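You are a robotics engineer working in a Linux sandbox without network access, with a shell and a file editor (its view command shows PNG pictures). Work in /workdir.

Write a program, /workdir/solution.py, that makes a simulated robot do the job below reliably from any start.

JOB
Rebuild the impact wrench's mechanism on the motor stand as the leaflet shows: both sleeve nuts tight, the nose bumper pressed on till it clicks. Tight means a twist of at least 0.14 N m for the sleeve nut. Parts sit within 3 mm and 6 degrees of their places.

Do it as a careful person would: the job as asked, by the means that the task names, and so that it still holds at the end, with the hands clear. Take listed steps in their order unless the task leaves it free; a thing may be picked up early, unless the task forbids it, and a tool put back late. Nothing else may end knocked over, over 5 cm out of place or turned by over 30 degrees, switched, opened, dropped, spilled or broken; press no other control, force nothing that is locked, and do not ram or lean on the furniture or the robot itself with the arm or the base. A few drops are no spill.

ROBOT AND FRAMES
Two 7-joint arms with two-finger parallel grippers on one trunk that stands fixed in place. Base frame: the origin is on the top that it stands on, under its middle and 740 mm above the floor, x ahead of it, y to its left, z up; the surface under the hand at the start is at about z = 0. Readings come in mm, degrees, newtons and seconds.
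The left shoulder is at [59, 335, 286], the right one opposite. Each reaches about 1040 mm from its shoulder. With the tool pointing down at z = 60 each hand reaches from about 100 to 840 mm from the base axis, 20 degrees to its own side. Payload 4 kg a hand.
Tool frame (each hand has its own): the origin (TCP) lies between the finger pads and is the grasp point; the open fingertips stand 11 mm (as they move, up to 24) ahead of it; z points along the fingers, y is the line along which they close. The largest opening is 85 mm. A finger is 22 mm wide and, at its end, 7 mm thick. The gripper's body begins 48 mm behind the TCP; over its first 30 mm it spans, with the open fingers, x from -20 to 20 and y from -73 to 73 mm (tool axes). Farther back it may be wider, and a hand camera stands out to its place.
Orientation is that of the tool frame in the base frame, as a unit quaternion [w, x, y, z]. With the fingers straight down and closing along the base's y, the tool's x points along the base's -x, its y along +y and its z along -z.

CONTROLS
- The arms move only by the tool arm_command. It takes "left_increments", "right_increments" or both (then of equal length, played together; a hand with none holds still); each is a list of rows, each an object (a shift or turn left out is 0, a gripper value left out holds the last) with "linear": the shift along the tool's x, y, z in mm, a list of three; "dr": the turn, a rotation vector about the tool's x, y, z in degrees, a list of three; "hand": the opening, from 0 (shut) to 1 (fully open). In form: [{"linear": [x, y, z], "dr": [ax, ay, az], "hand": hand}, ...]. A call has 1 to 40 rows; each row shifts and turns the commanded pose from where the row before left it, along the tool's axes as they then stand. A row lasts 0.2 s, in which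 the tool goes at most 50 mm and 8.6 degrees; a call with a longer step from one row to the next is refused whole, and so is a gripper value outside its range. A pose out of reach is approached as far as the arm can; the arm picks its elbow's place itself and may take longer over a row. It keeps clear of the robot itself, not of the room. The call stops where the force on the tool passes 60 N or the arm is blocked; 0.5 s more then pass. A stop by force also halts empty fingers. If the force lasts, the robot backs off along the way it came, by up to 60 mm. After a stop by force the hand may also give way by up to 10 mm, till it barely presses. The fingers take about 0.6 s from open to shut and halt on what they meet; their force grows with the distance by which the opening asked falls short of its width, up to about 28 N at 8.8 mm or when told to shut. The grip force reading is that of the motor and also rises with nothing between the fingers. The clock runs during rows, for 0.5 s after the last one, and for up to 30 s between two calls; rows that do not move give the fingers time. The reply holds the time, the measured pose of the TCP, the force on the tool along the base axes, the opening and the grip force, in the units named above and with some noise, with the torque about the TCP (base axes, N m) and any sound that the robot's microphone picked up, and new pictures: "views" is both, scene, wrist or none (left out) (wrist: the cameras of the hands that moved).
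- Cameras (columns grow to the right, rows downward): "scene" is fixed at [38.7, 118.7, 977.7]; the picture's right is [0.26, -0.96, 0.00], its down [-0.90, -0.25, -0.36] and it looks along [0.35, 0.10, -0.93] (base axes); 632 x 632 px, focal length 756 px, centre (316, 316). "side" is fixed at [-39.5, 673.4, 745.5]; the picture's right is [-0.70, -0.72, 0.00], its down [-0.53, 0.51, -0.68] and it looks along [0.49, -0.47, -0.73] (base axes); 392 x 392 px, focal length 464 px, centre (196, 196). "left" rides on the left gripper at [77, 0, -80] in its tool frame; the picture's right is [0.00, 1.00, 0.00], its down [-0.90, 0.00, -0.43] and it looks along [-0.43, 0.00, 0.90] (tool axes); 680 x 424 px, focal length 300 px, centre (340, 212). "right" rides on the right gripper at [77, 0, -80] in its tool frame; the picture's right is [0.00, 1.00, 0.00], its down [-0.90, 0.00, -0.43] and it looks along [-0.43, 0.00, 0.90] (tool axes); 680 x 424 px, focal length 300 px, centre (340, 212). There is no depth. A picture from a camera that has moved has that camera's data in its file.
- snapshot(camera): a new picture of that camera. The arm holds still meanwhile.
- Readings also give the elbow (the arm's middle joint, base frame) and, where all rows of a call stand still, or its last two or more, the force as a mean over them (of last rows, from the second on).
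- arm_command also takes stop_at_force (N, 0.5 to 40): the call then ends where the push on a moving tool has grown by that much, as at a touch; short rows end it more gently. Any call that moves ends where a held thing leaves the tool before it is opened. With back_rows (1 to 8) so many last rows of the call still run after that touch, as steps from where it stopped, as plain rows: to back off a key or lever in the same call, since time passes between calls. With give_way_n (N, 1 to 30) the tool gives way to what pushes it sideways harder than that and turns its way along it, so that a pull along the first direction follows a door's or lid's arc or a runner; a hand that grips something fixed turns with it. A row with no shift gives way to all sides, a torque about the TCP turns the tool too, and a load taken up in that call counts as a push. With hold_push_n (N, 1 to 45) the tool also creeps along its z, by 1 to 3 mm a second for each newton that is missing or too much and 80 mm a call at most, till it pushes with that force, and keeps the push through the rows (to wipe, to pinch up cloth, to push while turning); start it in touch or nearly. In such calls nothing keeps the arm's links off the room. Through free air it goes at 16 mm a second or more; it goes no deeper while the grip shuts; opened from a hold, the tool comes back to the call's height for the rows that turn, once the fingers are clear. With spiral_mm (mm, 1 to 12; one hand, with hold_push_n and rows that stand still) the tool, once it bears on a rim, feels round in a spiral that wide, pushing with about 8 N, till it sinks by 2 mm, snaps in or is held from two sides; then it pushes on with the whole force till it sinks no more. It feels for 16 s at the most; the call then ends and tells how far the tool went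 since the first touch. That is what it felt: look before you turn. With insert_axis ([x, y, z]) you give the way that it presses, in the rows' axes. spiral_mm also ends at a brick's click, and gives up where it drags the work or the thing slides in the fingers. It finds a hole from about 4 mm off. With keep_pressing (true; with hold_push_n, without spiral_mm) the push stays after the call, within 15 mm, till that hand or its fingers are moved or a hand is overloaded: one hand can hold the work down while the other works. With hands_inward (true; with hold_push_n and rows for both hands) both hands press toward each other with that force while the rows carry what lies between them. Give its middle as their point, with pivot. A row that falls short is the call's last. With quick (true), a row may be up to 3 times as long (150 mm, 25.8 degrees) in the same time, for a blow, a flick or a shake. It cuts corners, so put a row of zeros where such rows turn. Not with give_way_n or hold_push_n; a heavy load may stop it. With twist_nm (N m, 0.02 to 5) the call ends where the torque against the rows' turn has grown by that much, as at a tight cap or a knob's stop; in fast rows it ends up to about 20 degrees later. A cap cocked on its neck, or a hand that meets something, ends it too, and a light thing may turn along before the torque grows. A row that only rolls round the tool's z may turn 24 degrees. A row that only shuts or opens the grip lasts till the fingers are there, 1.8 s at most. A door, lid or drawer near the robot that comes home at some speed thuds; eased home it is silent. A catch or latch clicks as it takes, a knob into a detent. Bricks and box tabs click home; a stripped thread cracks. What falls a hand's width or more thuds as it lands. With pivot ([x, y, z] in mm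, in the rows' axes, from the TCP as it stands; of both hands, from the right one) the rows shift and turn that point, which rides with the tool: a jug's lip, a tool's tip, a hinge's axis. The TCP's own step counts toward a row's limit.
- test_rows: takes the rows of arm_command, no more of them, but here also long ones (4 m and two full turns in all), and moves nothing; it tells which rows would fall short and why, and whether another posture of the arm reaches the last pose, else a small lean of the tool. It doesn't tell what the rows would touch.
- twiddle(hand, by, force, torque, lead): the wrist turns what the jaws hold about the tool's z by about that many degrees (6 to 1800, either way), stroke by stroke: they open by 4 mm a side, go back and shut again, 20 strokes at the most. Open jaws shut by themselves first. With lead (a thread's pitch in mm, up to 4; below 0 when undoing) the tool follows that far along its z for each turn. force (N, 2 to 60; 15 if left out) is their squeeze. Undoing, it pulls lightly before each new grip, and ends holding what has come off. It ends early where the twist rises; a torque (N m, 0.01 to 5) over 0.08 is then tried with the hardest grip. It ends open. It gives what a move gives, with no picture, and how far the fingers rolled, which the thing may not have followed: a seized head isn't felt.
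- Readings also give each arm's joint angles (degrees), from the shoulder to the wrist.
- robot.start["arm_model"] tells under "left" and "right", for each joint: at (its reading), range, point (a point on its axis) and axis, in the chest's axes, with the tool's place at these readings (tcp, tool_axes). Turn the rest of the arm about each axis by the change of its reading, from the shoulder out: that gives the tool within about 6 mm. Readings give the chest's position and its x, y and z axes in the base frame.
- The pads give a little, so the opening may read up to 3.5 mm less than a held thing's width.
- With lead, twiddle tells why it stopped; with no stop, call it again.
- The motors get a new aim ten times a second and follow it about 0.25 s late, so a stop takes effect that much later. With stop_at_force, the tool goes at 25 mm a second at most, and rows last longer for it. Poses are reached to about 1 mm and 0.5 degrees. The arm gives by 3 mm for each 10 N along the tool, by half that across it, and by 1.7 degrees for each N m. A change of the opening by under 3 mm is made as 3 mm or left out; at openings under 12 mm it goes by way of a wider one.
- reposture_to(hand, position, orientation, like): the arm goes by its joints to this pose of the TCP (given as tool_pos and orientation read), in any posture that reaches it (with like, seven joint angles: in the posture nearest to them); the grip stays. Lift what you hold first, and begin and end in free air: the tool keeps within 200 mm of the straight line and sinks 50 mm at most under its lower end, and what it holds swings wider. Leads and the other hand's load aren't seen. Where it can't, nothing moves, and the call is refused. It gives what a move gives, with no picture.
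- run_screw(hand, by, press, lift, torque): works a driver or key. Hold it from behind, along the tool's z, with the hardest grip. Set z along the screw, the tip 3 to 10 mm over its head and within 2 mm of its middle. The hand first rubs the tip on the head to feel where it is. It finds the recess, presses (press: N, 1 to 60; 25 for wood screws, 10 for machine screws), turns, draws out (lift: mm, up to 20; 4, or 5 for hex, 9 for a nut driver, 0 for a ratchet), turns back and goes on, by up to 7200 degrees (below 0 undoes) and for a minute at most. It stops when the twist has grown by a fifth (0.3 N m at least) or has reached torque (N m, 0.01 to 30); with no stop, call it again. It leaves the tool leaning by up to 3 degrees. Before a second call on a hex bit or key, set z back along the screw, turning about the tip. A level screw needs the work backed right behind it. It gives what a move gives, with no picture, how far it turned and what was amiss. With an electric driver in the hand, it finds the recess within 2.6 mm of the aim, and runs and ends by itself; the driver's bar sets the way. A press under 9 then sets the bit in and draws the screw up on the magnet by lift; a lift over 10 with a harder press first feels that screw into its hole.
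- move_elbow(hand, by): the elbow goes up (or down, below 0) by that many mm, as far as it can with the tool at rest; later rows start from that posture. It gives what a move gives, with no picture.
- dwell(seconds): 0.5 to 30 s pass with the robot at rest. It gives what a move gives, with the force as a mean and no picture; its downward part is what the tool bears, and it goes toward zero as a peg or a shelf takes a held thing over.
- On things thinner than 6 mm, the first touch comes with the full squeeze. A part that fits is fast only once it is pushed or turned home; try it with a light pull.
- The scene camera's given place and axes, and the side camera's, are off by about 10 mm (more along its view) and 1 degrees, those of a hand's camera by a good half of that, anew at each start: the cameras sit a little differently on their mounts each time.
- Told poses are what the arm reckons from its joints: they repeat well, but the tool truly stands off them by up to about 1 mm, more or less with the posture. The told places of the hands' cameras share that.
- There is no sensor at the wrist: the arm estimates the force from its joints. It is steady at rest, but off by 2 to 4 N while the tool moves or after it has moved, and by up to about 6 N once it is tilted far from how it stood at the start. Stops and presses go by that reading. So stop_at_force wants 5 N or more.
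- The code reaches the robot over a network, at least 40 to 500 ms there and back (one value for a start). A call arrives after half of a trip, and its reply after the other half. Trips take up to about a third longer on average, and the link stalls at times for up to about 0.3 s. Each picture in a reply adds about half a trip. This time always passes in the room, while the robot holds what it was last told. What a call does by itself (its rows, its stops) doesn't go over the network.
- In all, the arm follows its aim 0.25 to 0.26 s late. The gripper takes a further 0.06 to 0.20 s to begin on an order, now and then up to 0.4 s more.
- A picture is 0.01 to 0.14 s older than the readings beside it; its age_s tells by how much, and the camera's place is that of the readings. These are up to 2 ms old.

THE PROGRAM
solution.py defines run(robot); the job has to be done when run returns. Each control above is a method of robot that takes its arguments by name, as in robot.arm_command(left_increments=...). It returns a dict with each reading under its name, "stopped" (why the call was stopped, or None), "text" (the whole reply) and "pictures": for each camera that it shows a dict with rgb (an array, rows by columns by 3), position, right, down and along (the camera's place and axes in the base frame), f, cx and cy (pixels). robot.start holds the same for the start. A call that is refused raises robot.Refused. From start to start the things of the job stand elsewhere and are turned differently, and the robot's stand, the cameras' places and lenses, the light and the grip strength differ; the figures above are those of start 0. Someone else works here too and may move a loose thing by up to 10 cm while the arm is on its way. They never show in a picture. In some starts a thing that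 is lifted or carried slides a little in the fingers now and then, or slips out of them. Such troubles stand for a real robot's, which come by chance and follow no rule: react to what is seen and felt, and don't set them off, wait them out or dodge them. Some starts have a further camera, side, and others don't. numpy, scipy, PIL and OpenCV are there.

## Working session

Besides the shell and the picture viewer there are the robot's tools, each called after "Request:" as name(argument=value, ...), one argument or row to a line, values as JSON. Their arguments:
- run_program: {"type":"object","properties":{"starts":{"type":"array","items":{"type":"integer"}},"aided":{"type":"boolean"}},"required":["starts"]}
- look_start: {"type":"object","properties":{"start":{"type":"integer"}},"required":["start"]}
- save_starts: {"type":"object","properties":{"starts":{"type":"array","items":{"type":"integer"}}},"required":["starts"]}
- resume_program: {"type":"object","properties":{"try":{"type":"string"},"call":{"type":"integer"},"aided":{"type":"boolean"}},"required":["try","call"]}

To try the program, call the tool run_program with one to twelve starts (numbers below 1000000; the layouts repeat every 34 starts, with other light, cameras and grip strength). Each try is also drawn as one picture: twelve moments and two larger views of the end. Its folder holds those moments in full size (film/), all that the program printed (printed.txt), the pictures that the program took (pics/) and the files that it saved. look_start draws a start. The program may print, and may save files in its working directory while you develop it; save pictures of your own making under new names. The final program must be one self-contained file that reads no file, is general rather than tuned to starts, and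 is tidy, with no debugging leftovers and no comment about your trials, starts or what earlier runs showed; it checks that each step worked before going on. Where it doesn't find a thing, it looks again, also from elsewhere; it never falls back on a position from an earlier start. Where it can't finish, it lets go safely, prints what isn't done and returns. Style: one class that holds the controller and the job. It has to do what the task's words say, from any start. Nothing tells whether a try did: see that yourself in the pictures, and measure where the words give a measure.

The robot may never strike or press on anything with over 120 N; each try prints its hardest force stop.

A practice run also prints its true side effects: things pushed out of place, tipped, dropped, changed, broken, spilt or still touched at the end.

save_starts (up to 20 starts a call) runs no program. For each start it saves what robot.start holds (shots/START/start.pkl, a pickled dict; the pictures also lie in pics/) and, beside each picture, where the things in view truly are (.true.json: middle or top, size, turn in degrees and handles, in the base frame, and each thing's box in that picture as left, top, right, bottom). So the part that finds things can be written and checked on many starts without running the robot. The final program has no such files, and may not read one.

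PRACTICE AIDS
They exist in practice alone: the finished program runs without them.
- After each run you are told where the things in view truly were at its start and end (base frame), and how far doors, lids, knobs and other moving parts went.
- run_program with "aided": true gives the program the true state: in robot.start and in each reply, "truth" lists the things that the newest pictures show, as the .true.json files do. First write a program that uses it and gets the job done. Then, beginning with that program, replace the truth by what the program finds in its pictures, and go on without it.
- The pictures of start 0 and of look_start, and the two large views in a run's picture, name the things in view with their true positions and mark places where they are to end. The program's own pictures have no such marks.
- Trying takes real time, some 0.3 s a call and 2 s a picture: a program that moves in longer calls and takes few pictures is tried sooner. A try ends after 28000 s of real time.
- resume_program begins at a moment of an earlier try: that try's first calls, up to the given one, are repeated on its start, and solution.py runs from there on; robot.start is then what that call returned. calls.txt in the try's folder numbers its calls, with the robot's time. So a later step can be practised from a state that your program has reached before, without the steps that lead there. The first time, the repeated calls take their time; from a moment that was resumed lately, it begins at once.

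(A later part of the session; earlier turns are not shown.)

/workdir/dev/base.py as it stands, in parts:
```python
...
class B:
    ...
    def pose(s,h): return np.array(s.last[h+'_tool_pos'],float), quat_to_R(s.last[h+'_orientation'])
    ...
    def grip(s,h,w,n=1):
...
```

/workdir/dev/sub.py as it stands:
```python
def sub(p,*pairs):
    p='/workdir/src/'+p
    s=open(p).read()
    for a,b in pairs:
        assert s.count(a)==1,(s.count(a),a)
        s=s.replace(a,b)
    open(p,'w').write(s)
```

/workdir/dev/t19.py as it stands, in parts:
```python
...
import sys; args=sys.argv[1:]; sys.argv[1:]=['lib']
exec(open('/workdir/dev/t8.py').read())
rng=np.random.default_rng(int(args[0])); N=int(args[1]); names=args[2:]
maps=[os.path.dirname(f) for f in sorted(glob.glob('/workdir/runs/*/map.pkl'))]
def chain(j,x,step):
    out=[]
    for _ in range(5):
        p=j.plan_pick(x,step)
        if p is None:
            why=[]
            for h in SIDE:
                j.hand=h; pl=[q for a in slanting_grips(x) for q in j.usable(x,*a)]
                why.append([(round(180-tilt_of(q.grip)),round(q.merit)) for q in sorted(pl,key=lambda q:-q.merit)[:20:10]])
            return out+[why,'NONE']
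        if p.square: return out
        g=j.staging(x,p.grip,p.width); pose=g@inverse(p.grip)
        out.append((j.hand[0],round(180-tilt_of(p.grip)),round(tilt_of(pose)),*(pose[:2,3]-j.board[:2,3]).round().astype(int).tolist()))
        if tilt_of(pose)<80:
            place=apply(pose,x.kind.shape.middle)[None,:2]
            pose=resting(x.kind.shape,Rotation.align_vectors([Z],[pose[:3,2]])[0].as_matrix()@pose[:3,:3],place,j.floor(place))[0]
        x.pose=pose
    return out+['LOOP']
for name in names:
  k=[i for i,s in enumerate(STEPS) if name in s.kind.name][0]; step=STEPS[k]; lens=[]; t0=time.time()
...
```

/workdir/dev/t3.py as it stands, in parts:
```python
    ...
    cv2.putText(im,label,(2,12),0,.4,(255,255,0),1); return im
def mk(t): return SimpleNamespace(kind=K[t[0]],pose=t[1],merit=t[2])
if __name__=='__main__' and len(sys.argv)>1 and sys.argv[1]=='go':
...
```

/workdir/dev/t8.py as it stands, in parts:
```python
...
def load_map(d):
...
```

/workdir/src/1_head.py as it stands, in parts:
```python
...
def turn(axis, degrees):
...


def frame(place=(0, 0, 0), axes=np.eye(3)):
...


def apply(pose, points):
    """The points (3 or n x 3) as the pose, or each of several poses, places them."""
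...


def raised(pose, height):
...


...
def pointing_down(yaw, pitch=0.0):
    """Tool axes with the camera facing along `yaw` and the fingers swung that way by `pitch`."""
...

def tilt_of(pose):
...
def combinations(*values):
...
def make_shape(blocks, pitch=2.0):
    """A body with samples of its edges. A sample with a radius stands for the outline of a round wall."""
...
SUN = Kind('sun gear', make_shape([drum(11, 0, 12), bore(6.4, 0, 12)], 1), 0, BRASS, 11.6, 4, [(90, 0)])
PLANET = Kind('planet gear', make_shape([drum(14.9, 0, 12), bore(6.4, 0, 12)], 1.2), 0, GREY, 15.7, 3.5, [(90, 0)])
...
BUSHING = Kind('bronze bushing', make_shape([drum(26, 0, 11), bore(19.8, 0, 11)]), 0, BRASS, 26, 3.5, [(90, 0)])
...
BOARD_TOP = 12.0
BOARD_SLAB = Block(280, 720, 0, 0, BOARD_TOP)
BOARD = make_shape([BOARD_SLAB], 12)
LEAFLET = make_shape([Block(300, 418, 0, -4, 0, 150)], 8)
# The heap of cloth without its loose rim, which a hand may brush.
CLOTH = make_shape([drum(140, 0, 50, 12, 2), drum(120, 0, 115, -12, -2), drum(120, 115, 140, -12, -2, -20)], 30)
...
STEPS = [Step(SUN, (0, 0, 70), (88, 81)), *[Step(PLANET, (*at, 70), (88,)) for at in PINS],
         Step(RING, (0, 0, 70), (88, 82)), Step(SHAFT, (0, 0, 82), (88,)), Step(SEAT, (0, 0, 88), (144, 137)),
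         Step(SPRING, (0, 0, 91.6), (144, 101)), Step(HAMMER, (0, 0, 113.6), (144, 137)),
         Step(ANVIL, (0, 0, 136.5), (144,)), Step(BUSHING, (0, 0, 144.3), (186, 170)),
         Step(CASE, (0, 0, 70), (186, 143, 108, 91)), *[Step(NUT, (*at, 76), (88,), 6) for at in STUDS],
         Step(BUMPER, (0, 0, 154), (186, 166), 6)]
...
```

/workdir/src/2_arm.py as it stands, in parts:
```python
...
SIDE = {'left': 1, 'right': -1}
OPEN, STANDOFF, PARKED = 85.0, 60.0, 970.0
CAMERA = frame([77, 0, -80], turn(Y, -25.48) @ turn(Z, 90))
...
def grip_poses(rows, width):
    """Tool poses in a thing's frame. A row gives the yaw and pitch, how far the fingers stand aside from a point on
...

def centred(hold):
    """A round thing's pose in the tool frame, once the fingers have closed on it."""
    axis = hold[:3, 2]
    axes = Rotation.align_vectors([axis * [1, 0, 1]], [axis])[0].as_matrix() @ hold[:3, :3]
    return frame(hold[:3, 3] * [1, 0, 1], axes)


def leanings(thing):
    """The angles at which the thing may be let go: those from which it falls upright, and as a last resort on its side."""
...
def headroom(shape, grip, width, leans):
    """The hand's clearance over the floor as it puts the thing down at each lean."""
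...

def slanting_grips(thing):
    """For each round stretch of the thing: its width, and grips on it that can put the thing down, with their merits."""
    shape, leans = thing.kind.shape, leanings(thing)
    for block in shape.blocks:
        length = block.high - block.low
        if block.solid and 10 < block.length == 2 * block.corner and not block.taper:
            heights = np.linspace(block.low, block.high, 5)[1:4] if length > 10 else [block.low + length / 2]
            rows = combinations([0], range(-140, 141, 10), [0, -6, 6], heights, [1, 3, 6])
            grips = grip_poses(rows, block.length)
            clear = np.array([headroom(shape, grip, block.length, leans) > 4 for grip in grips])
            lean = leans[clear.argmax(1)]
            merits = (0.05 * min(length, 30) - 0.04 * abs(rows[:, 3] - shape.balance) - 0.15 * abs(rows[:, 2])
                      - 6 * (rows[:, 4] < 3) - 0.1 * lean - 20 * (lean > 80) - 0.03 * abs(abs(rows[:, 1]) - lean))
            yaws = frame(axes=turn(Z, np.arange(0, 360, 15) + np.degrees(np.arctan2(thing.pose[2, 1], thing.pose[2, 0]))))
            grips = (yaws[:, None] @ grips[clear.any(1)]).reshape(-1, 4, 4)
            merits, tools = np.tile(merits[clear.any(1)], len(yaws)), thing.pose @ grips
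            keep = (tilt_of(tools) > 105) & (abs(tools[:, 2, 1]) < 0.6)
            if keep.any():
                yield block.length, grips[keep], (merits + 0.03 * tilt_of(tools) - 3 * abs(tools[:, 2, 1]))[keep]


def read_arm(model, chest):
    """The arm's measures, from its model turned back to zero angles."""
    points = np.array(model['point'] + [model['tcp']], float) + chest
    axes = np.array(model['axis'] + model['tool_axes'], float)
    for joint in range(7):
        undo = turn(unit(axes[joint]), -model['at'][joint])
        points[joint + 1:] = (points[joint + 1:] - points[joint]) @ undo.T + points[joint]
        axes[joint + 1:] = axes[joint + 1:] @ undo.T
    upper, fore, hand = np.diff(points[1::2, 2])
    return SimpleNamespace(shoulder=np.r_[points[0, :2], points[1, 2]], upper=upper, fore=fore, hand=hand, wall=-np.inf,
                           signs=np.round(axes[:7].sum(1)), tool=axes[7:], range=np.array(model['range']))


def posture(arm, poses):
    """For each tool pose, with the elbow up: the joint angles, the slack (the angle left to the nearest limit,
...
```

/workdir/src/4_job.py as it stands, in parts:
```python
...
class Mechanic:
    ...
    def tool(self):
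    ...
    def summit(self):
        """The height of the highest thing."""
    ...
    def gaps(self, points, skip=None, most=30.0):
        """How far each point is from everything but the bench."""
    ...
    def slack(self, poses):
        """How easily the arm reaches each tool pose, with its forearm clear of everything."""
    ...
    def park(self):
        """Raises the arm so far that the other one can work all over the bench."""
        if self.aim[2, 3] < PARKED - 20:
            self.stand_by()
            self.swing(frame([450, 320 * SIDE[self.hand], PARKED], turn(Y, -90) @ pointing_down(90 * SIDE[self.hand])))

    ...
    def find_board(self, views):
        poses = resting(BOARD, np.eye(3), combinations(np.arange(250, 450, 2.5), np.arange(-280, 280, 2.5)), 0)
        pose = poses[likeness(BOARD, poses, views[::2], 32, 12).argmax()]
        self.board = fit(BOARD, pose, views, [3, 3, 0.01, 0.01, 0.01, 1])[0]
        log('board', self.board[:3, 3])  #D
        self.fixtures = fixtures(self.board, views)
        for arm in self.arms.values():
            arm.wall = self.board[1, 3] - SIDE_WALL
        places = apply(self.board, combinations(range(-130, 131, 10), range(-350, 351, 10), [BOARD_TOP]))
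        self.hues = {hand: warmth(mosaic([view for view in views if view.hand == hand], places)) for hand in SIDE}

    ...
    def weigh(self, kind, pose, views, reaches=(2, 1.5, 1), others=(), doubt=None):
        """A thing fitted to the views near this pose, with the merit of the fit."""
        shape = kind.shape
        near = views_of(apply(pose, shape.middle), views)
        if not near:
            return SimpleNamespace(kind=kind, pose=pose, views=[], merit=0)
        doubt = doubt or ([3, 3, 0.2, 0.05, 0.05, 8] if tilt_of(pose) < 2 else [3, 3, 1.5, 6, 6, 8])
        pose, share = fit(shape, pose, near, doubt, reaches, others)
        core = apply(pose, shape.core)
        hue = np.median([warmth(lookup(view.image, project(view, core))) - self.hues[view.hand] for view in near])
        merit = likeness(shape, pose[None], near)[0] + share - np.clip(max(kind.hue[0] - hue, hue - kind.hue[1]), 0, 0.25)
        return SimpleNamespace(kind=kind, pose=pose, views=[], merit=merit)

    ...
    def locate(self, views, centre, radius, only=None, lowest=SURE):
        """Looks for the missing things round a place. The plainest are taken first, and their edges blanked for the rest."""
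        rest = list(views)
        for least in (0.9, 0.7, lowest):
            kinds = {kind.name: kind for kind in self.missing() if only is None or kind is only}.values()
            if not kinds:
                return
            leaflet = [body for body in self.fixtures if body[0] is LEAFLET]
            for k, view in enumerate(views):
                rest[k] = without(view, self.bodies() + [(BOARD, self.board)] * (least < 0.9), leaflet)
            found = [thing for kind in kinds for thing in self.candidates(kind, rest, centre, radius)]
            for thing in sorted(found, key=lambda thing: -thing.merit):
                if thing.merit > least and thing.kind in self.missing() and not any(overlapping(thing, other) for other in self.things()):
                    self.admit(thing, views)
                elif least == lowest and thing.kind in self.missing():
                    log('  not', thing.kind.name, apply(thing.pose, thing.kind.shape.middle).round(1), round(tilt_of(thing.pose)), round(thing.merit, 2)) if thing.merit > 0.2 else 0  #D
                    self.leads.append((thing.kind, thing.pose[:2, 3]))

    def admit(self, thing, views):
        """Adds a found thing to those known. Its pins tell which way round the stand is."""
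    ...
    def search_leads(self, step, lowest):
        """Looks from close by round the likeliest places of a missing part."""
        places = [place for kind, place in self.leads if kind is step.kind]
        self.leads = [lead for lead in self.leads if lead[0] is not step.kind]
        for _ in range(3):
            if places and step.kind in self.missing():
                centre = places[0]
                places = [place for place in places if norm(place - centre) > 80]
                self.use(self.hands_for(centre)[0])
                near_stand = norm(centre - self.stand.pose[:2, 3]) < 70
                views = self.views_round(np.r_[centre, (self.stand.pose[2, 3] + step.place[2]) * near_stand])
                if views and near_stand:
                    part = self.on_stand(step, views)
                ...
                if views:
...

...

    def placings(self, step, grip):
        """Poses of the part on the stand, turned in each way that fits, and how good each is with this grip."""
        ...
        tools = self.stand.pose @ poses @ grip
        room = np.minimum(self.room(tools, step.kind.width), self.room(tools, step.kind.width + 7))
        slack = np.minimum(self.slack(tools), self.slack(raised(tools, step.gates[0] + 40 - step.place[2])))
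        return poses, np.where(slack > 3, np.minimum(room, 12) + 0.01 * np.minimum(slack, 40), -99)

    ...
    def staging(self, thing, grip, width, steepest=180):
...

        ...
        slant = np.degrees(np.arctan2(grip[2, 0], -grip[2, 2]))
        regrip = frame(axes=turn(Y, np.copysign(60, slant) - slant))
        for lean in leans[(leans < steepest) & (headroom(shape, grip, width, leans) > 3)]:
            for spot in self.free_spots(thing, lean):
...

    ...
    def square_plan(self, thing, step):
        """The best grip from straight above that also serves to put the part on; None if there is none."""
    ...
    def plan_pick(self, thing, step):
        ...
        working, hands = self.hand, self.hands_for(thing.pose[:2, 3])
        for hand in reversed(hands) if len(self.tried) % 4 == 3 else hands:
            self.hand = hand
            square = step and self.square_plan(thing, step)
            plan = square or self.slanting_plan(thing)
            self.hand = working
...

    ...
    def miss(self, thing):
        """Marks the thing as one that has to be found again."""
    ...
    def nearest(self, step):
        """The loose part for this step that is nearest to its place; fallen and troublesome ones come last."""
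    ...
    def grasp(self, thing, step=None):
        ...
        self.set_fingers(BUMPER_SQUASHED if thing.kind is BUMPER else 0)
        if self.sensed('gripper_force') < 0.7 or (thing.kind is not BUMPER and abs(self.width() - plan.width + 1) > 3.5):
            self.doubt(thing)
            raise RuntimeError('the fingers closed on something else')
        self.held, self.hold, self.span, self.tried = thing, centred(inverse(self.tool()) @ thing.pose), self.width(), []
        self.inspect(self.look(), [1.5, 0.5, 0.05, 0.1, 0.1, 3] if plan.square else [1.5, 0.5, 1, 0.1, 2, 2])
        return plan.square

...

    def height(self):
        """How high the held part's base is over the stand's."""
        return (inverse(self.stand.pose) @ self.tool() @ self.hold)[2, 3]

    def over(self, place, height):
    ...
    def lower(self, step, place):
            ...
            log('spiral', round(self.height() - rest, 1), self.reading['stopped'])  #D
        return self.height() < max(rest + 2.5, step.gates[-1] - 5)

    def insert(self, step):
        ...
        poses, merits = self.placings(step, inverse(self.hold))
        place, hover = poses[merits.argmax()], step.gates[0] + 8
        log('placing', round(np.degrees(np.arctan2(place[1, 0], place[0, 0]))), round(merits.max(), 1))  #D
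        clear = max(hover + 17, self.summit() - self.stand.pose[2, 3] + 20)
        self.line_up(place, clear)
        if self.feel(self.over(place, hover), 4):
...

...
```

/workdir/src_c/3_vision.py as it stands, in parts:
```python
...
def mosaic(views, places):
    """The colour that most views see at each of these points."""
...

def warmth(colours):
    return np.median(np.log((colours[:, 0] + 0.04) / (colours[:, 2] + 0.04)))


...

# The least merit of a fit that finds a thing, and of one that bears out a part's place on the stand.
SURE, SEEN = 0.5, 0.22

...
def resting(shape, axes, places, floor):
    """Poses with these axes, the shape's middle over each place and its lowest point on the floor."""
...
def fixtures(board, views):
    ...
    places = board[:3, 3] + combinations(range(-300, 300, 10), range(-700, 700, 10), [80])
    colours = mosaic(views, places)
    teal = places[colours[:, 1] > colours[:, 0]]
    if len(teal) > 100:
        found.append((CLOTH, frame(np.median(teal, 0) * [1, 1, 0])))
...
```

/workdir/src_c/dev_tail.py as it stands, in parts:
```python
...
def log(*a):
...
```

```bash
cd /workdir && python3 - <<'E'
exec(open('/workdir/dev/sub.py').read())
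sub('2_arm.py',
("85.0, 60.0, 970.0","85.0, 60.0, 910.0"),
('''def centred(hold):
    """A round thing's pose in the tool frame, once the fingers have closed on it."""
    axis = hold[:3, 2]
    axes = Rotation.align_vectors([axis * [1, 0, 1]], [axis])[0].as_matrix() @ hold[:3, :3]
    return frame(hold[:3, 3] * [1, 0, 1], axes)
''','''def centred(shape, hold):
    """A round thing's pose in the tool frame, once the fingers have closed on its wall or on its two faces."""
    axis = hold[:3, 2]
    axes = Rotation.align_vectors([axis * (Y if abs(axis[1]) > 0.7 else X + Z)], [axis])[0].as_matrix() @ hold[:3, :3]
    return frame(apply(hold, shape.middle) * (X + Z) - axes @ shape.middle, axes)
'''))
s=open('src/2_arm.py').read()
a=s.index('def slanting_grips'); b=s.index('def read_arm')
s=s[:a]+'''def ways_to_take(thing):
    """For each round stretch of the thing, and for a small fallen one's faces: the width, the rows, their grips and merits."""
    shape = thing.kind.shape
    for block in shape.blocks:
        length = block.high - block.low
        if block.solid and 10 < block.length == 2 * block.corner and not block.taper:
            heights = np.linspace(block.low, block.high, 5)[1:4] if length > 10 else [block.low + length / 2]
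            rows = combinations([0], range(-140, 141, 10), [0, -6, 6], heights, [1, 3, 6])
            yield block.length, rows, grip_poses(rows, block.length), 0.05 * min(length, 30) - 0.04 * abs(rows[:, 3] - shape.balance)
    if thing.kind in (SUN, PLANET, BUSHING) and tilt_of(thing.pose) > 60:
        length, rows = shape.blocks[0].high, combinations([0, 180], [0], [0, -8, 8], [0], [1, 3, 6])
        yield length, rows, frame(shape.middle, turn(X, 90)) @ grip_poses(rows, length), 0


def slanting_grips(thing):
    """For each way to take the thing: its width, and the grips all round that can put it down, with their merits."""
    leans = leanings(thing)
    yaws = frame(axes=turn(Z, np.arange(0, 360, 15) + np.degrees(np.arctan2(thing.pose[2, 1], thing.pose[2, 0]))))
    for width, rows, grips, merits in ways_to_take(thing):
        clear = np.array([headroom(thing.kind.shape, grip, width, leans) > 4 for grip in grips])
        lean, (_, pitch, aside, _, inset) = leans[clear.argmax(1)], abs(rows.T)
        merits = merits - 0.15 * aside - 6 * (inset < 3) - 0.1 * lean - 20 * (lean > 80) - 0.03 * abs(pitch - lean)
        grips = (yaws[:, None] @ grips[clear.any(1)]).reshape(-1, 4, 4)
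        merits, tools = np.tile(merits[clear.any(1)], len(yaws)), thing.pose @ grips
        keep = (tilt_of(tools) > 105) & (abs(tools[:, 2, 1]) < 0.6)
        if keep.any():
            yield width, grips[keep], (merits + 0.03 * tilt_of(tools) - 3 * abs(tools[:, 2, 1]))[keep]


'''+s[b:]
open('src/2_arm.py','w').write(s)
sub('3_vision.py',
("""# The least merit of a fit that finds a thing, and of one that bears out a part's place on the stand.
SURE, SEEN = 0.5, 0.22""","""# The least merit of a fit that needs no closer look, that finds a thing, and that bears out a part's place on the stand.
PLAIN, SURE, SEEN = 0.8, 0.5, 0.22"""),
("""def warmth(colours):
    return np.median(np.log((colours[:, 0] + 0.04) / (colours[:, 2] + 0.04)))
""","""def redness(colours, against):
    return np.log((colours[:, 0] + 0.04) / (colours[:, against] + 0.04))


def warmth(colours):
    return np.median(redness(colours, 2))
"""),
("""    colours = mosaic(views, places)
    teal = places[colours[:, 1] > colours[:, 0]]
""","""    wood = np.median(redness(mosaic(views, apply(board, BOARD_FACE)), 1))
    teal = places[redness(mosaic(views, places), 1) < wood - 0.25]
"""))
sub('1_head.py',("BOARD = make_shape([BOARD_SLAB], 12)\n","BOARD = make_shape([BOARD_SLAB], 12)\nBOARD_FACE = combinations(range(-130, 131, 10), range(-350, 351, 10), [BOARD_TOP])\n"))
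sub('4_job.py',
("frame([450, 320 * SIDE","frame([420, 325 * SIDE"),
("""        places = apply(self.board, combinations(range(-130, 131, 10), range(-350, 351, 10), [BOARD_TOP]))
""","""        places = apply(self.board, BOARD_FACE)
"""),
("return SimpleNamespace(kind=kind, pose=pose, views=[], merit=0)","return SimpleNamespace(kind=kind, pose=pose, views=[], merit=0, vague=False)"),
("return SimpleNamespace(kind=kind, pose=pose, views=[], merit=merit)","return SimpleNamespace(kind=kind, pose=pose, views=[], merit=merit, vague=False)"),
("""                    self.admit(thing, views)
""","""                    thing.vague = only is None and thing.merit < PLAIN
                    self.admit(thing, views)
"""),
("""        \"\"\"Looks from close by round the likeliest places of a missing part.\"\"\"
""","""        \"\"\"Looks from close by round the likeliest places of a part that is missing, or was seen only vaguely.\"\"\"
        for thing in self.loose:
            if thing.kind is step.kind and thing.vague:
                self.miss(thing)
"""),
("""    def placings(self, step, grip):""","""    def overhead(self, step):
        \"\"\"The height over the stand's base at which the step's part is first lined up.\"\"\"
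        return max(step.gates[0] + 25, self.summit() - self.stand.pose[2, 3] + 20)

    def serves(self, hand, step):
        \"\"\"Whether this hand can hold the step's part high enough over its place.\"\"\"
        tools = frame((*step.place[:2], self.overhead(step) + step.kind.tip + 35), pointing_down(np.arange(0, 360, 60)))
        return posture(self.arms[hand], self.stand.pose @ tools).slack.max() > 3

    def placings(self, step, grip):"""),
("raised(tools, step.gates[0] + 40 - step.place[2])","raised(tools, self.overhead(step) - step.place[2])"),
("""        regrip = frame(axes=turn(Y, np.copysign(60, slant) - slant))
""","""        regrip = frame(axes=turn(Y, (np.copysign(60, slant) - slant) * (abs(grip[2, 1]) < 0.7)))
"""),
("""        for hand in reversed(hands) if len(self.tried) % 4 == 3 else hands:
            self.hand = hand
            square = step and self.square_plan(thing, step)
""","""        if len(self.tried) % 4 == 3 or (step and not self.serves(hands[0], step)):
            hands.reverse()
        for hand in hands:
            self.hand = hand
            square = step and self.serves(hand, step) and self.square_plan(thing, step)
"""),
("abs(self.width() - plan.width + 1) > 3.5","abs(self.width() - plan.width - 0.5) > 3"),
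("""        self.held, self.hold, self.span, self.tried = thing, centred(inverse(self.tool()) @ thing.pose), self.width(), []
""","""        self.held, self.span, self.tried = thing, self.width(), []
        self.hold = centred(thing.kind.shape, inverse(self.tool()) @ thing.pose)
"""),
("""    def height(self):
        \"\"\"How high the held part's base is over the stand's.\"\"\"
        return (inverse(self.stand.pose) @ self.tool() @ self.hold)[2, 3]
""","""    def whereabouts(self):
        \"\"\"Where the held part's base is, in the stand's frame.\"\"\"
        return (inverse(self.stand.pose) @ self.tool() @ self.hold)[:3, 3]

    def height(self):
        return self.whereabouts()[2]
"""),
("""        return self.height() < max(rest + 2.5, step.gates[-1] - 5)""",
"""        return self.height() < max(rest + 2.5, step.gates[-1] - 5) and norm(self.whereabouts()[:2] - step.place[:2]) < 5"""),
("""        place, hover = poses[merits.argmax()], step.gates[0] + 8
""","""        place, hover, clear = poses[merits.argmax()], step.gates[0] + 8, self.overhead(step)
"""),
("""        clear = max(hover + 17, self.summit() - self.stand.pose[2, 3] + 20)
""",""))
E
python3 build.py; sed -i 's/def mk(t): return SimpleNamespace(kind=K\[t\[0\]\],pose=t\[1\],merit=t\[2\])/def mk(t): return SimpleNamespace(kind=K[t[0]],pose=t[1],merit=t[2],vague=False)/' dev/t3.py
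(python3 dev/t1.py runs/025_start26 runs/025_start23 runs/024_start16 > /tmp/a1.txt 2>&1 & python3 dev/t1.py runs/025_start28 runs/025_start25 runs/024_start21; wait; cat /tmp/a1.txt); python3 dev/t17.py runs/025_start26 runs/025_start28 runs/025_start25 runs/024_start16
```

```text
dev 1671 lines
start 28 time 84 missing [] low [('nose bumper', 0.89), ('anvil', 0.86), ('impact hammer', 0.85), ('spring seat', 0.7)]
   off spring seat [ 1.51 -2.12  1.8 ] 26 28 0.7
start 25 time 77 missing [] low [('spring seat', 0.69), ('cam shaft', 0.63)]
   off spring seat [ 1.45  0.79 -0.2 ] 39 31 0.69
start 21 time 66 missing [] low [('nose bumper', 0.77), ('sun gear', 0.71)]
   off nose bumper [1.84 3.93 1.59] 33 38 0.77
start 26 time 75 missing ['anvil'] low [('spring seat', 0.75)]
   off spring seat [ 0.46 -0.58 -0.9 ] 23 17 0.75
start 23 time 91 missing [] low [('anvil', 0.86), ('hammer case', 0.84), ('nose bumper', 0.69), ('planet gear', 0.68)]
   off planet gear [ 0.32 -0.26 -0.65] 90 19 0.68
start 16 time 70 missing [] low [('anvil', 0.83), ('nose bumper', 0.75), ('bronze bushing', 0.75)]
_start26 [366.  64.]
   spring seat left [381. 436.] tilt 17 pitch 0 -> [346. 264.] lean 0 put 0 wrist [-14. 199. 352.]
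_start28 [367. 164.]
   spring seat left [220. 372.] tilt 28 pitch 50 -> [328. 443.] lean 15 put 35 wrist [145. 278. 293.]
_start25 [366.  65.]
   spring seat left [227. 357.] tilt 31 pitch 50 -> [407. 226.] lean 8 put 42 wrist [173. 333. 268.]
_start16 [317. 114.]
   bronze bushing left [172.  69.] tilt 42 pitch 40 -> [217.  54.] lean 0 put 40 wrist [-132. -265.  278.]
   nose bumper left [ 162. -146.] tilt 18 pitch 40 -> [217.  54.] lean 0 put 40 wrist [-140. -267.  274.]
```

```bash
cd /workdir && cat > dev/t23.py <<'E'
# small things lying against the board's edge, the stand's foot or on the plate
import sys; args=sys.argv[1:]; sys.argv[1:]=['lib']
exec(open('/workdir/dev/t8.py').read())
src=open('/workdir/dev/t19.py').read(); exec(src[src.index('def chain'):src.index('for name in names')])
rng=np.random.default_rng(int(args[0]))
maps=[os.path.dirname(f) for f in sorted(glob.glob('/workdir/runs/02*/map.pkl'))]
for name in args[2:]:
  k=[i for i,s in enumerate(STEPS) if name in s.kind.name][-1]; step=STEPS[k]; n=0
  while n<int(args[1]):
    d=maps[rng.integers(len(maps))]; j=load_map(d)
    if len(j.loose)<15: continue
    for s in STEPS[:k]:
        x=j.nearest(s); j.miss(x); x.pose=j.stand.pose@frame(s.place); j.built.append(x)
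    x=j.nearest(step); sh=x.kind.shape; r=sh.blocks[0].corner+.4
    mode=n%3
    if mode==0: base=j.board; p=[-140-r,rng.uniform(-300,300),0]; yaw=90; fl=0
    elif mode==1: base=j.stand.pose; p=[rng.uniform(-50,50),rng.choice([-1,1])*(55+r),0]; yaw=0; fl=12
    else: base=j.stand.pose; p=[rng.uniform(-50,50),rng.uniform(-25,25),0]; yaw=rng.uniform(0,180); fl=82
    place=apply(base,np.array(p))[None,:2]
    x.pose=resting(sh,base[:3,:3]@turn(Z,yaw)@turn(Y,90),place,fl+.3)[0]
    if j.gaps(apply(x.pose,sh.rims),x).min()<0: continue
    n+=1; t=time.time(); print(name,mode,d[-7:],np.round(p[:2]),chain(j,x,step),round(time.time()-t),'s',flush=True)
E
(python3 dev/t23.py 1 9 sun > /tmp/a1.txt 2>&1 & python3 dev/t23.py 2 12 planet; wait; cat /tmp/a1.txt)
```

```text
planet 0 start25 [-148. -121.] [[[], []], 'NONE'] 126 s
planet 1 _start8 [ 31. -63.] [[[], []], 'NONE'] 193 s
planet 2 start12 [-23.   8.] [[[], []], 'NONE'] 132 s
planet 0 _start8 [-148.  -40.] [('l', 90, 90, -94, -40), ('l', 90, 38, -101, -44)] 20 s
planet 1 _start6 [17. 63.] [('l', 90, 90, 79, 466), ('l', 70, 22, 61, 282)] 23 s
planet 2 start18 [13. 23.] [('l', 90, 90, 97, 425), ('l', 70, 22, 20, 322)] 19 s
planet 0 start18 [-148. -188.] [('l', 90, 90, -103, -45), ('l', 90, 38, 0, 304)] 20 s
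planet 1 start18 [-15.  63.] [('l', 90, 90, 103, 415), ('l', 70, 22, 20, 322)] 30 s
planet 2 start20 [39. 14.] [('l', 90, 30, 19, 323)] 8 s
Still running in the background as job /tmp/bash_jobs.1000/faaea103aa25 (pid 28208).
```

```bash
cd /workdir; ls; ls runs | tail -20; ps aux | grep python | head; wc -l src/*.py solution.py
```

```text
all.txt
build.py
dev
pics
runs
shots
solution.py
src
src_b
src_c
src_old
start0
021_start1
021_start10
021_start11
021_start29
022_start12
022_start5
022_start6
022_start8
023_start16
023_start18
023_start19
023_start20
024_start16
024_start19
024_start21
024_start23
025_start23
025_start25
025_start26
025_start28
agent    28242  0.0  0.0   4320  2644 ?        S    13:27   0:00 grep python
   206 src/1_head.py
   150 src/2_arm.py
   377 src/3_vision.py
   866 src/4_job.py
    70 src/dev_tail.py
  1671 solution.py
  3340 total
```

```bash
cd /workdir; cat src/1_head.py
```

```text
"""Rebuilds an impact wrench's mechanism on its motor stand, as the leaflet shows.

The hand cameras are calibrated on a survey of the bench, and every thing is found by laying a model of its edges
on their pictures. Lengths are in mm, angles in degrees, and a pose is a 4 x 4 matrix.
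"""
import itertools
from collections import namedtuple
from contextlib import suppress
from functools import lru_cache
from types import SimpleNamespace

import cv2
import numpy as np
from numpy.linalg import inv as inverse, norm
from scipy.linalg import block_diag
from scipy.sparse import coo_matrix
from scipy.sparse.csgraph import connected_components
from scipy.spatial.transform import Rotation

# ---------------------------------------------------------------- geometry

X, Y, Z = np.eye(3)


def unit(vectors):
    return vectors / np.maximum(norm(vectors, axis=-1, keepdims=True), 1e-9)


def turn(axis, degrees):
    return Rotation.from_rotvec(np.radians(degrees)[..., None] * axis).as_matrix()


def frame(place=(0, 0, 0), axes=np.eye(3)):
    pose = np.zeros(np.broadcast_shapes(np.shape(place)[:-1], np.shape(axes)[:-2]) + (4, 4))
    pose[..., :3, :3], pose[..., :3, 3], pose[..., 3, 3] = axes, place, 1
    return pose


def apply(pose, points):
    """The points (3 or n x 3) as the pose, or each of several poses, places them."""
    turned = points @ np.swapaxes(pose[..., :3, :3], -1, -2)
    return turned + (pose[..., :3, 3] if np.ndim(points) == 1 else pose[..., None, :3, 3])


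def raised(pose, height):
    return frame(Z * height) @ pose


def backed(pose, way):
    return pose @ frame(-Z * way)


def nudged(pose, step, centre):
    """The pose shifted by step[:3] and turned about the centre by step[3:]; or one such pose for each step."""
    spin = Rotation.from_rotvec(step[..., 3:], degrees=True).as_matrix()
    return frame(centre + step[..., :3] + spin @ (pose[:3, 3] - centre), spin @ pose[:3, :3])


def difference(pose, other):
    """The shift and the turn that lead from the other pose to this one."""
    return np.r_[pose[:3, 3] - other[:3, 3], Rotation.from_matrix(pose[:3, :3] @ other[:3, :3].T).as_rotvec(degrees=True)]


def pointing_down(yaw, pitch=0.0):
    """Tool axes with the camera facing along `yaw` and the fingers swung that way by `pitch`."""
    return turn(Z, yaw) @ turn(Y, 180.0 - pitch)


def tilt_of(pose):
    return np.degrees(np.arccos(np.clip(pose[..., 2, 2], -1, 1)))


def combinations(*values):
    return np.stack(np.meshgrid(*values, indexing='ij'), -1).reshape(-1, len(values)).astype(float)


# ---------------------------------------------------------------- shapes

Block = namedtuple('Block', 'length width corner low high x y taper solid', defaults=(0, 0, 0, True))


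def drum(diameter, low, high, x=0, y=0, taper=0):
    return Block(diameter, diameter, diameter / 2, low, high, x, y, taper)


def bore(*measures):
    return drum(*measures)._replace(solid=False)


def distance(blocks, points):
    """Signed distance of the points from the body that the blocks make up."""
    x, y, z = np.moveaxis(points, -1, 0)
    result = np.full(x.shape, 1e3, points.dtype)
    for b in blocks:
        u, v = abs(x - b.x) - (b.length / 2 - b.corner), abs(y - b.y) - (b.width / 2 - b.corner)
        side = np.sqrt(np.maximum(u, 0) ** 2 + np.maximum(v, 0) ** 2) + np.minimum(np.maximum(u, v), 0) - b.corner
        if b.taper:
            side = side - b.taper * (z - b.low) / (b.high - b.low)
        own = np.maximum(side, np.maximum(b.low - z, z - b.high))
        result = np.minimum(result, own) if b.solid else np.maximum(result, -own)
    return result


def corners(block, grow=0.0):
    size = np.array([block.length, block.width, block.high - block.low]) + 2 * grow
    return combinations(*[(-0.5, 0.5)] * 3) * size + [block.x, block.y, (block.low + block.high) / 2]


def outline(block, grow, pitch):
    """Evenly spread points round a block, with the outline's direction at each."""
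    angles = np.radians(np.arange(0, 361, 3.0)) + 1e-3
    normals = np.c_[np.cos(angles), np.sin(angles)]
    inner = np.array([block.length, block.width]) / 2 - block.corner
    points = np.sign(normals) * inner + normals * (block.corner + grow)
    run = np.r_[0, np.cumsum(norm(np.diff(points, axis=0), axis=1))]
    count = max(8, int(run[-1] / pitch))
    at = (np.arange(count) + 0.5) * run[-1] / count
    here, ahead = (np.c_[np.interp(s, run, points[:, 0]), np.interp(s, run, points[:, 1])] for s in (at, at + 0.01))
    return zip(here + [block.x, block.y], unit(ahead - here))


def make_shape(blocks, pitch=2.0):
    """A body with samples of its edges. A sample with a radius stands for the outline of a round wall."""
    rows = []
    for b in blocks:
        for z, grow in ((b.low, 0), (b.high, b.taper)):
            rows += [(*point, z, *tangent, 0, 0) for point, tangent in outline(b, grow, pitch)]
        for z in np.arange(b.low + pitch / 2, b.high, pitch):
            if b.corner == 0:
                rows += [(b.x + i * b.length, b.y + j * b.width, z, *Z, 0) for i in (-0.5, 0.5) for j in (-0.5, 0.5)]
            elif b.solid and b.length == 2 * b.corner and not b.taper:
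                rows += [(b.x, b.y, z, *Z, side * b.corner) for side in (-1, 1)]
    rows = np.array(rows, np.float32)
    rows = rows[np.sort(np.unique(np.round(rows[:, [0, 1, 2, 6]], 1), axis=0, return_index=True)[1])]
    points, tangents, radii = rows[:, :3], rows[:, 3:6], rows[:, 6]
    across = np.where(tangents[:, 2:] == 0, Z, X)
    angles = np.radians(np.arange(7.5, 360, 15))[:, None, None]
    probes = points + 0.2 * (np.cos(angles) * across + np.sin(angles) * np.cross(across, tangents))
    filled = (distance(blocks, probes) < 0).sum(0)
    keep = (radii != 0) | ((filled % 24 > 0) & (abs(filled - 12) > 1))
    low, high = points.min(0), points.max(0)
    middle = np.round(low + high) / 2
    filling = np.random.default_rng(0).uniform(low, high, (3000, 3))
    depths = distance(blocks, filling)
    return SimpleNamespace(blocks=blocks, points=points[keep], tangents=tangents[keep], radii=radii[keep], pitch=pitch,
                           middle=middle, reach=float(norm(points - middle, axis=1).max()), rims=points[radii == 0],
                           core=filling[depths < -0.9][:60], balance=filling[depths < 0, 2].mean(), aspects=None)


# period: the turn after which the thing looks the same (0 if round); hue: how much warmer than the board its colour is;
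# width, tip: its width where the fingers take it from above, and their tips' height on it;
# lying: the tilts and rolls at which it rests when it has fallen over.
Kind = namedtuple('Kind', 'name shape period hue width tip lying', defaults=(0, 0, ()))
PINS = [(0, 14.5), (-12.56, -7.25), (12.56, -7.25)]
STUDS = [(-46, 0), (46, 0)]
GREY, BRASS, BLUE, BROWN = (-0.43, -0.05), (0.15, 2), (-2, -0.8), (-0.15, 0.2)
STAND_FOOT, STAND_PLATE = Block(144, 110, 10, 0, 14), Block(114, 66, 23.3, 63, 70)
STAND = Kind('motor stand', make_shape(
    [STAND_FOOT, drum(60, 14, 63), STAND_PLATE, drum(5, 70, 80)]
    + [drum(5, 70, 86.6, *at) for at in PINS] + [drum(6, 70, 87, *at) for at in STUDS], 3), 360, GREY)
PIN_HEADS = make_shape([drum(5, 70, 86.6, *at) for at in PINS], 1.5)
SUN = Kind('sun gear', make_shape([drum(11, 0, 12), bore(6.4, 0, 12)], 1), 0, BRASS, 11.6, 4, [(90, 0)])
PLANET = Kind('planet gear', make_shape([drum(14.9, 0, 12), bore(6.4, 0, 12)], 1.2), 0, GREY, 15.7, 3.5, [(90, 0)])
RING = Kind('ring gear', make_shape([drum(54.5, 0, 12), bore(47.6, 0, 12)]), 0, GREY, 54.5, 3.5)
SHAFT = Kind('cam shaft', make_shape(
    [drum(42, 0, 6), drum(13.8, 6, 54.4), drum(6.6, 54.4, 61.5)] + [bore(7.6, 0, 6, *at) for at in PINS]),
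    120, GREY, 13.6, 34, [(107, 0)])
SEAT = Kind('spring seat', make_shape([drum(37, 0, 3.6), drum(19.8, 3.6, 13), bore(15, 0, 13)]),
            0, BRASS, 20, 5.5, [(132, 0), (180, 0)])
SPRING = Kind('hammer spring', make_shape([drum(31.1, 0.7, 21.3), bore(23.4, 0.7, 21.3)]), 0, BLUE, 31.3, 9, [(90, 0)])
HAMMER = Kind('impact hammer', make_shape(
    [drum(46, 0, 22), bore(15.6, 0, 22)] + [Block(8.4, 13.6, 0, 22, 29, x) for x in (-18.2, 18.2)]),
    180, GREY, 46, 8, [(90, 0), (90, 60), (90, 120), (180, 0)])
ANVIL = Kind('anvil', make_shape(
    [drum(22, 0, 7.8), Block(9.4, 46, 0, 0, 7.8), drum(18, 7.8, 33), Block(12.4, 12.4, 0, 33, 49), bore(7.6, 0, 8)]),
    180, GREY, 18, 17, [(94, 0)])
BUSHING = Kind('bronze bushing', make_shape([drum(26, 0, 11), bore(19.8, 0, 11)]), 0, BRASS, 26, 3.5, [(90, 0)])
CASE = Kind('hammer case', make_shape(
    [drum(61, 0, 80), Block(112, 19, 9.5, 0, 5), drum(61, 80, 84, taper=-6.8), drum(33.2, 84, 96), bore(57, 0, 78),
     bore(19, 78, 96)] + [bore(9, 0, 5, *at) for at in STUDS], 3), 180, GREY, 33, 86, [(90, 66), (90, 90), (90, 114)])
NUT = Kind('sleeve nut', make_shape([drum(11.8, 0, 72), drum(20.7, 72, 86)]), 0, BRASS, 20.8, 79.5, [(86.5, 0)])
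BUMPER = Kind('nose bumper', make_shape([drum(42, 0.3, 12.6), bore(35, 0.3, 12.6)]), 0, BROWN, 42, 5)
REVERSIBLE = (SUN, PLANET, RING, SPRING, BUSHING, BUMPER)
BOARD_TOP = 12.0
BOARD_SLAB = Block(280, 720, 0, 0, BOARD_TOP)
BOARD = make_shape([BOARD_SLAB], 12)
BOARD_FACE = combinations(range(-130, 131, 10), range(-350, 351, 10), [BOARD_TOP])
LEAFLET = make_shape([Block(300, 418, 0, -4, 0, 150)], 8)
# The heap of cloth without its loose rim, which a hand may brush.
CLOTH = make_shape([drum(140, 0, 50, 12, 2), drum(120, 0, 115, -12, -2), drum(120, 115, 140, -12, -2, -20)], 30)
# The walls stand this far ahead of the board's middle and to its right.
FAR_WALL, SIDE_WALL = 385, 620
WALLS = make_shape([Block(100, 1400, 0, 0, 800, FAR_WALL + 50), Block(1000, 100, 0, 0, 800, 0, -SIDE_WALL - 50)], 100)
TRUNK = make_shape([Block(130, 120, 30, 0, 330)]
                   + [drum(*column, 60, y) for column in ((96, 0, 200), (130, 200, 360)) for y in (-332, 332)], 30)

# The leaflet's steps. place: where the part ends on the stand; gates: the heights at which it goes over something;
# proud: how far above its place it is brought, to be screwed or pressed down from there.
Step = namedtuple('Step', 'kind place gates proud', defaults=(0,))
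STEPS = [Step(SUN, (0, 0, 70), (88, 81)), *[Step(PLANET, (*at, 70), (88,)) for at in PINS],
         Step(RING, (0, 0, 70), (88, 82)), Step(SHAFT, (0, 0, 82), (88,)), Step(SEAT, (0, 0, 88), (144, 137)),
         Step(SPRING, (0, 0, 91.6), (144, 101)), Step(HAMMER, (0, 0, 113.6), (144, 137)),
         Step(ANVIL, (0, 0, 136.5), (144,)), Step(BUSHING, (0, 0, 144.3), (186, 170)),
         Step(CASE, (0, 0, 70), (186, 143, 108, 91)), *[Step(NUT, (*at, 76), (88,), 6) for at in STUDS],
         Step(BUMPER, (0, 0, 154), (186, 166), 6)]
NUT_LEAD, NUT_TWIST, BUMPER_SQUASHED = 1.0, 0.25, 31
```

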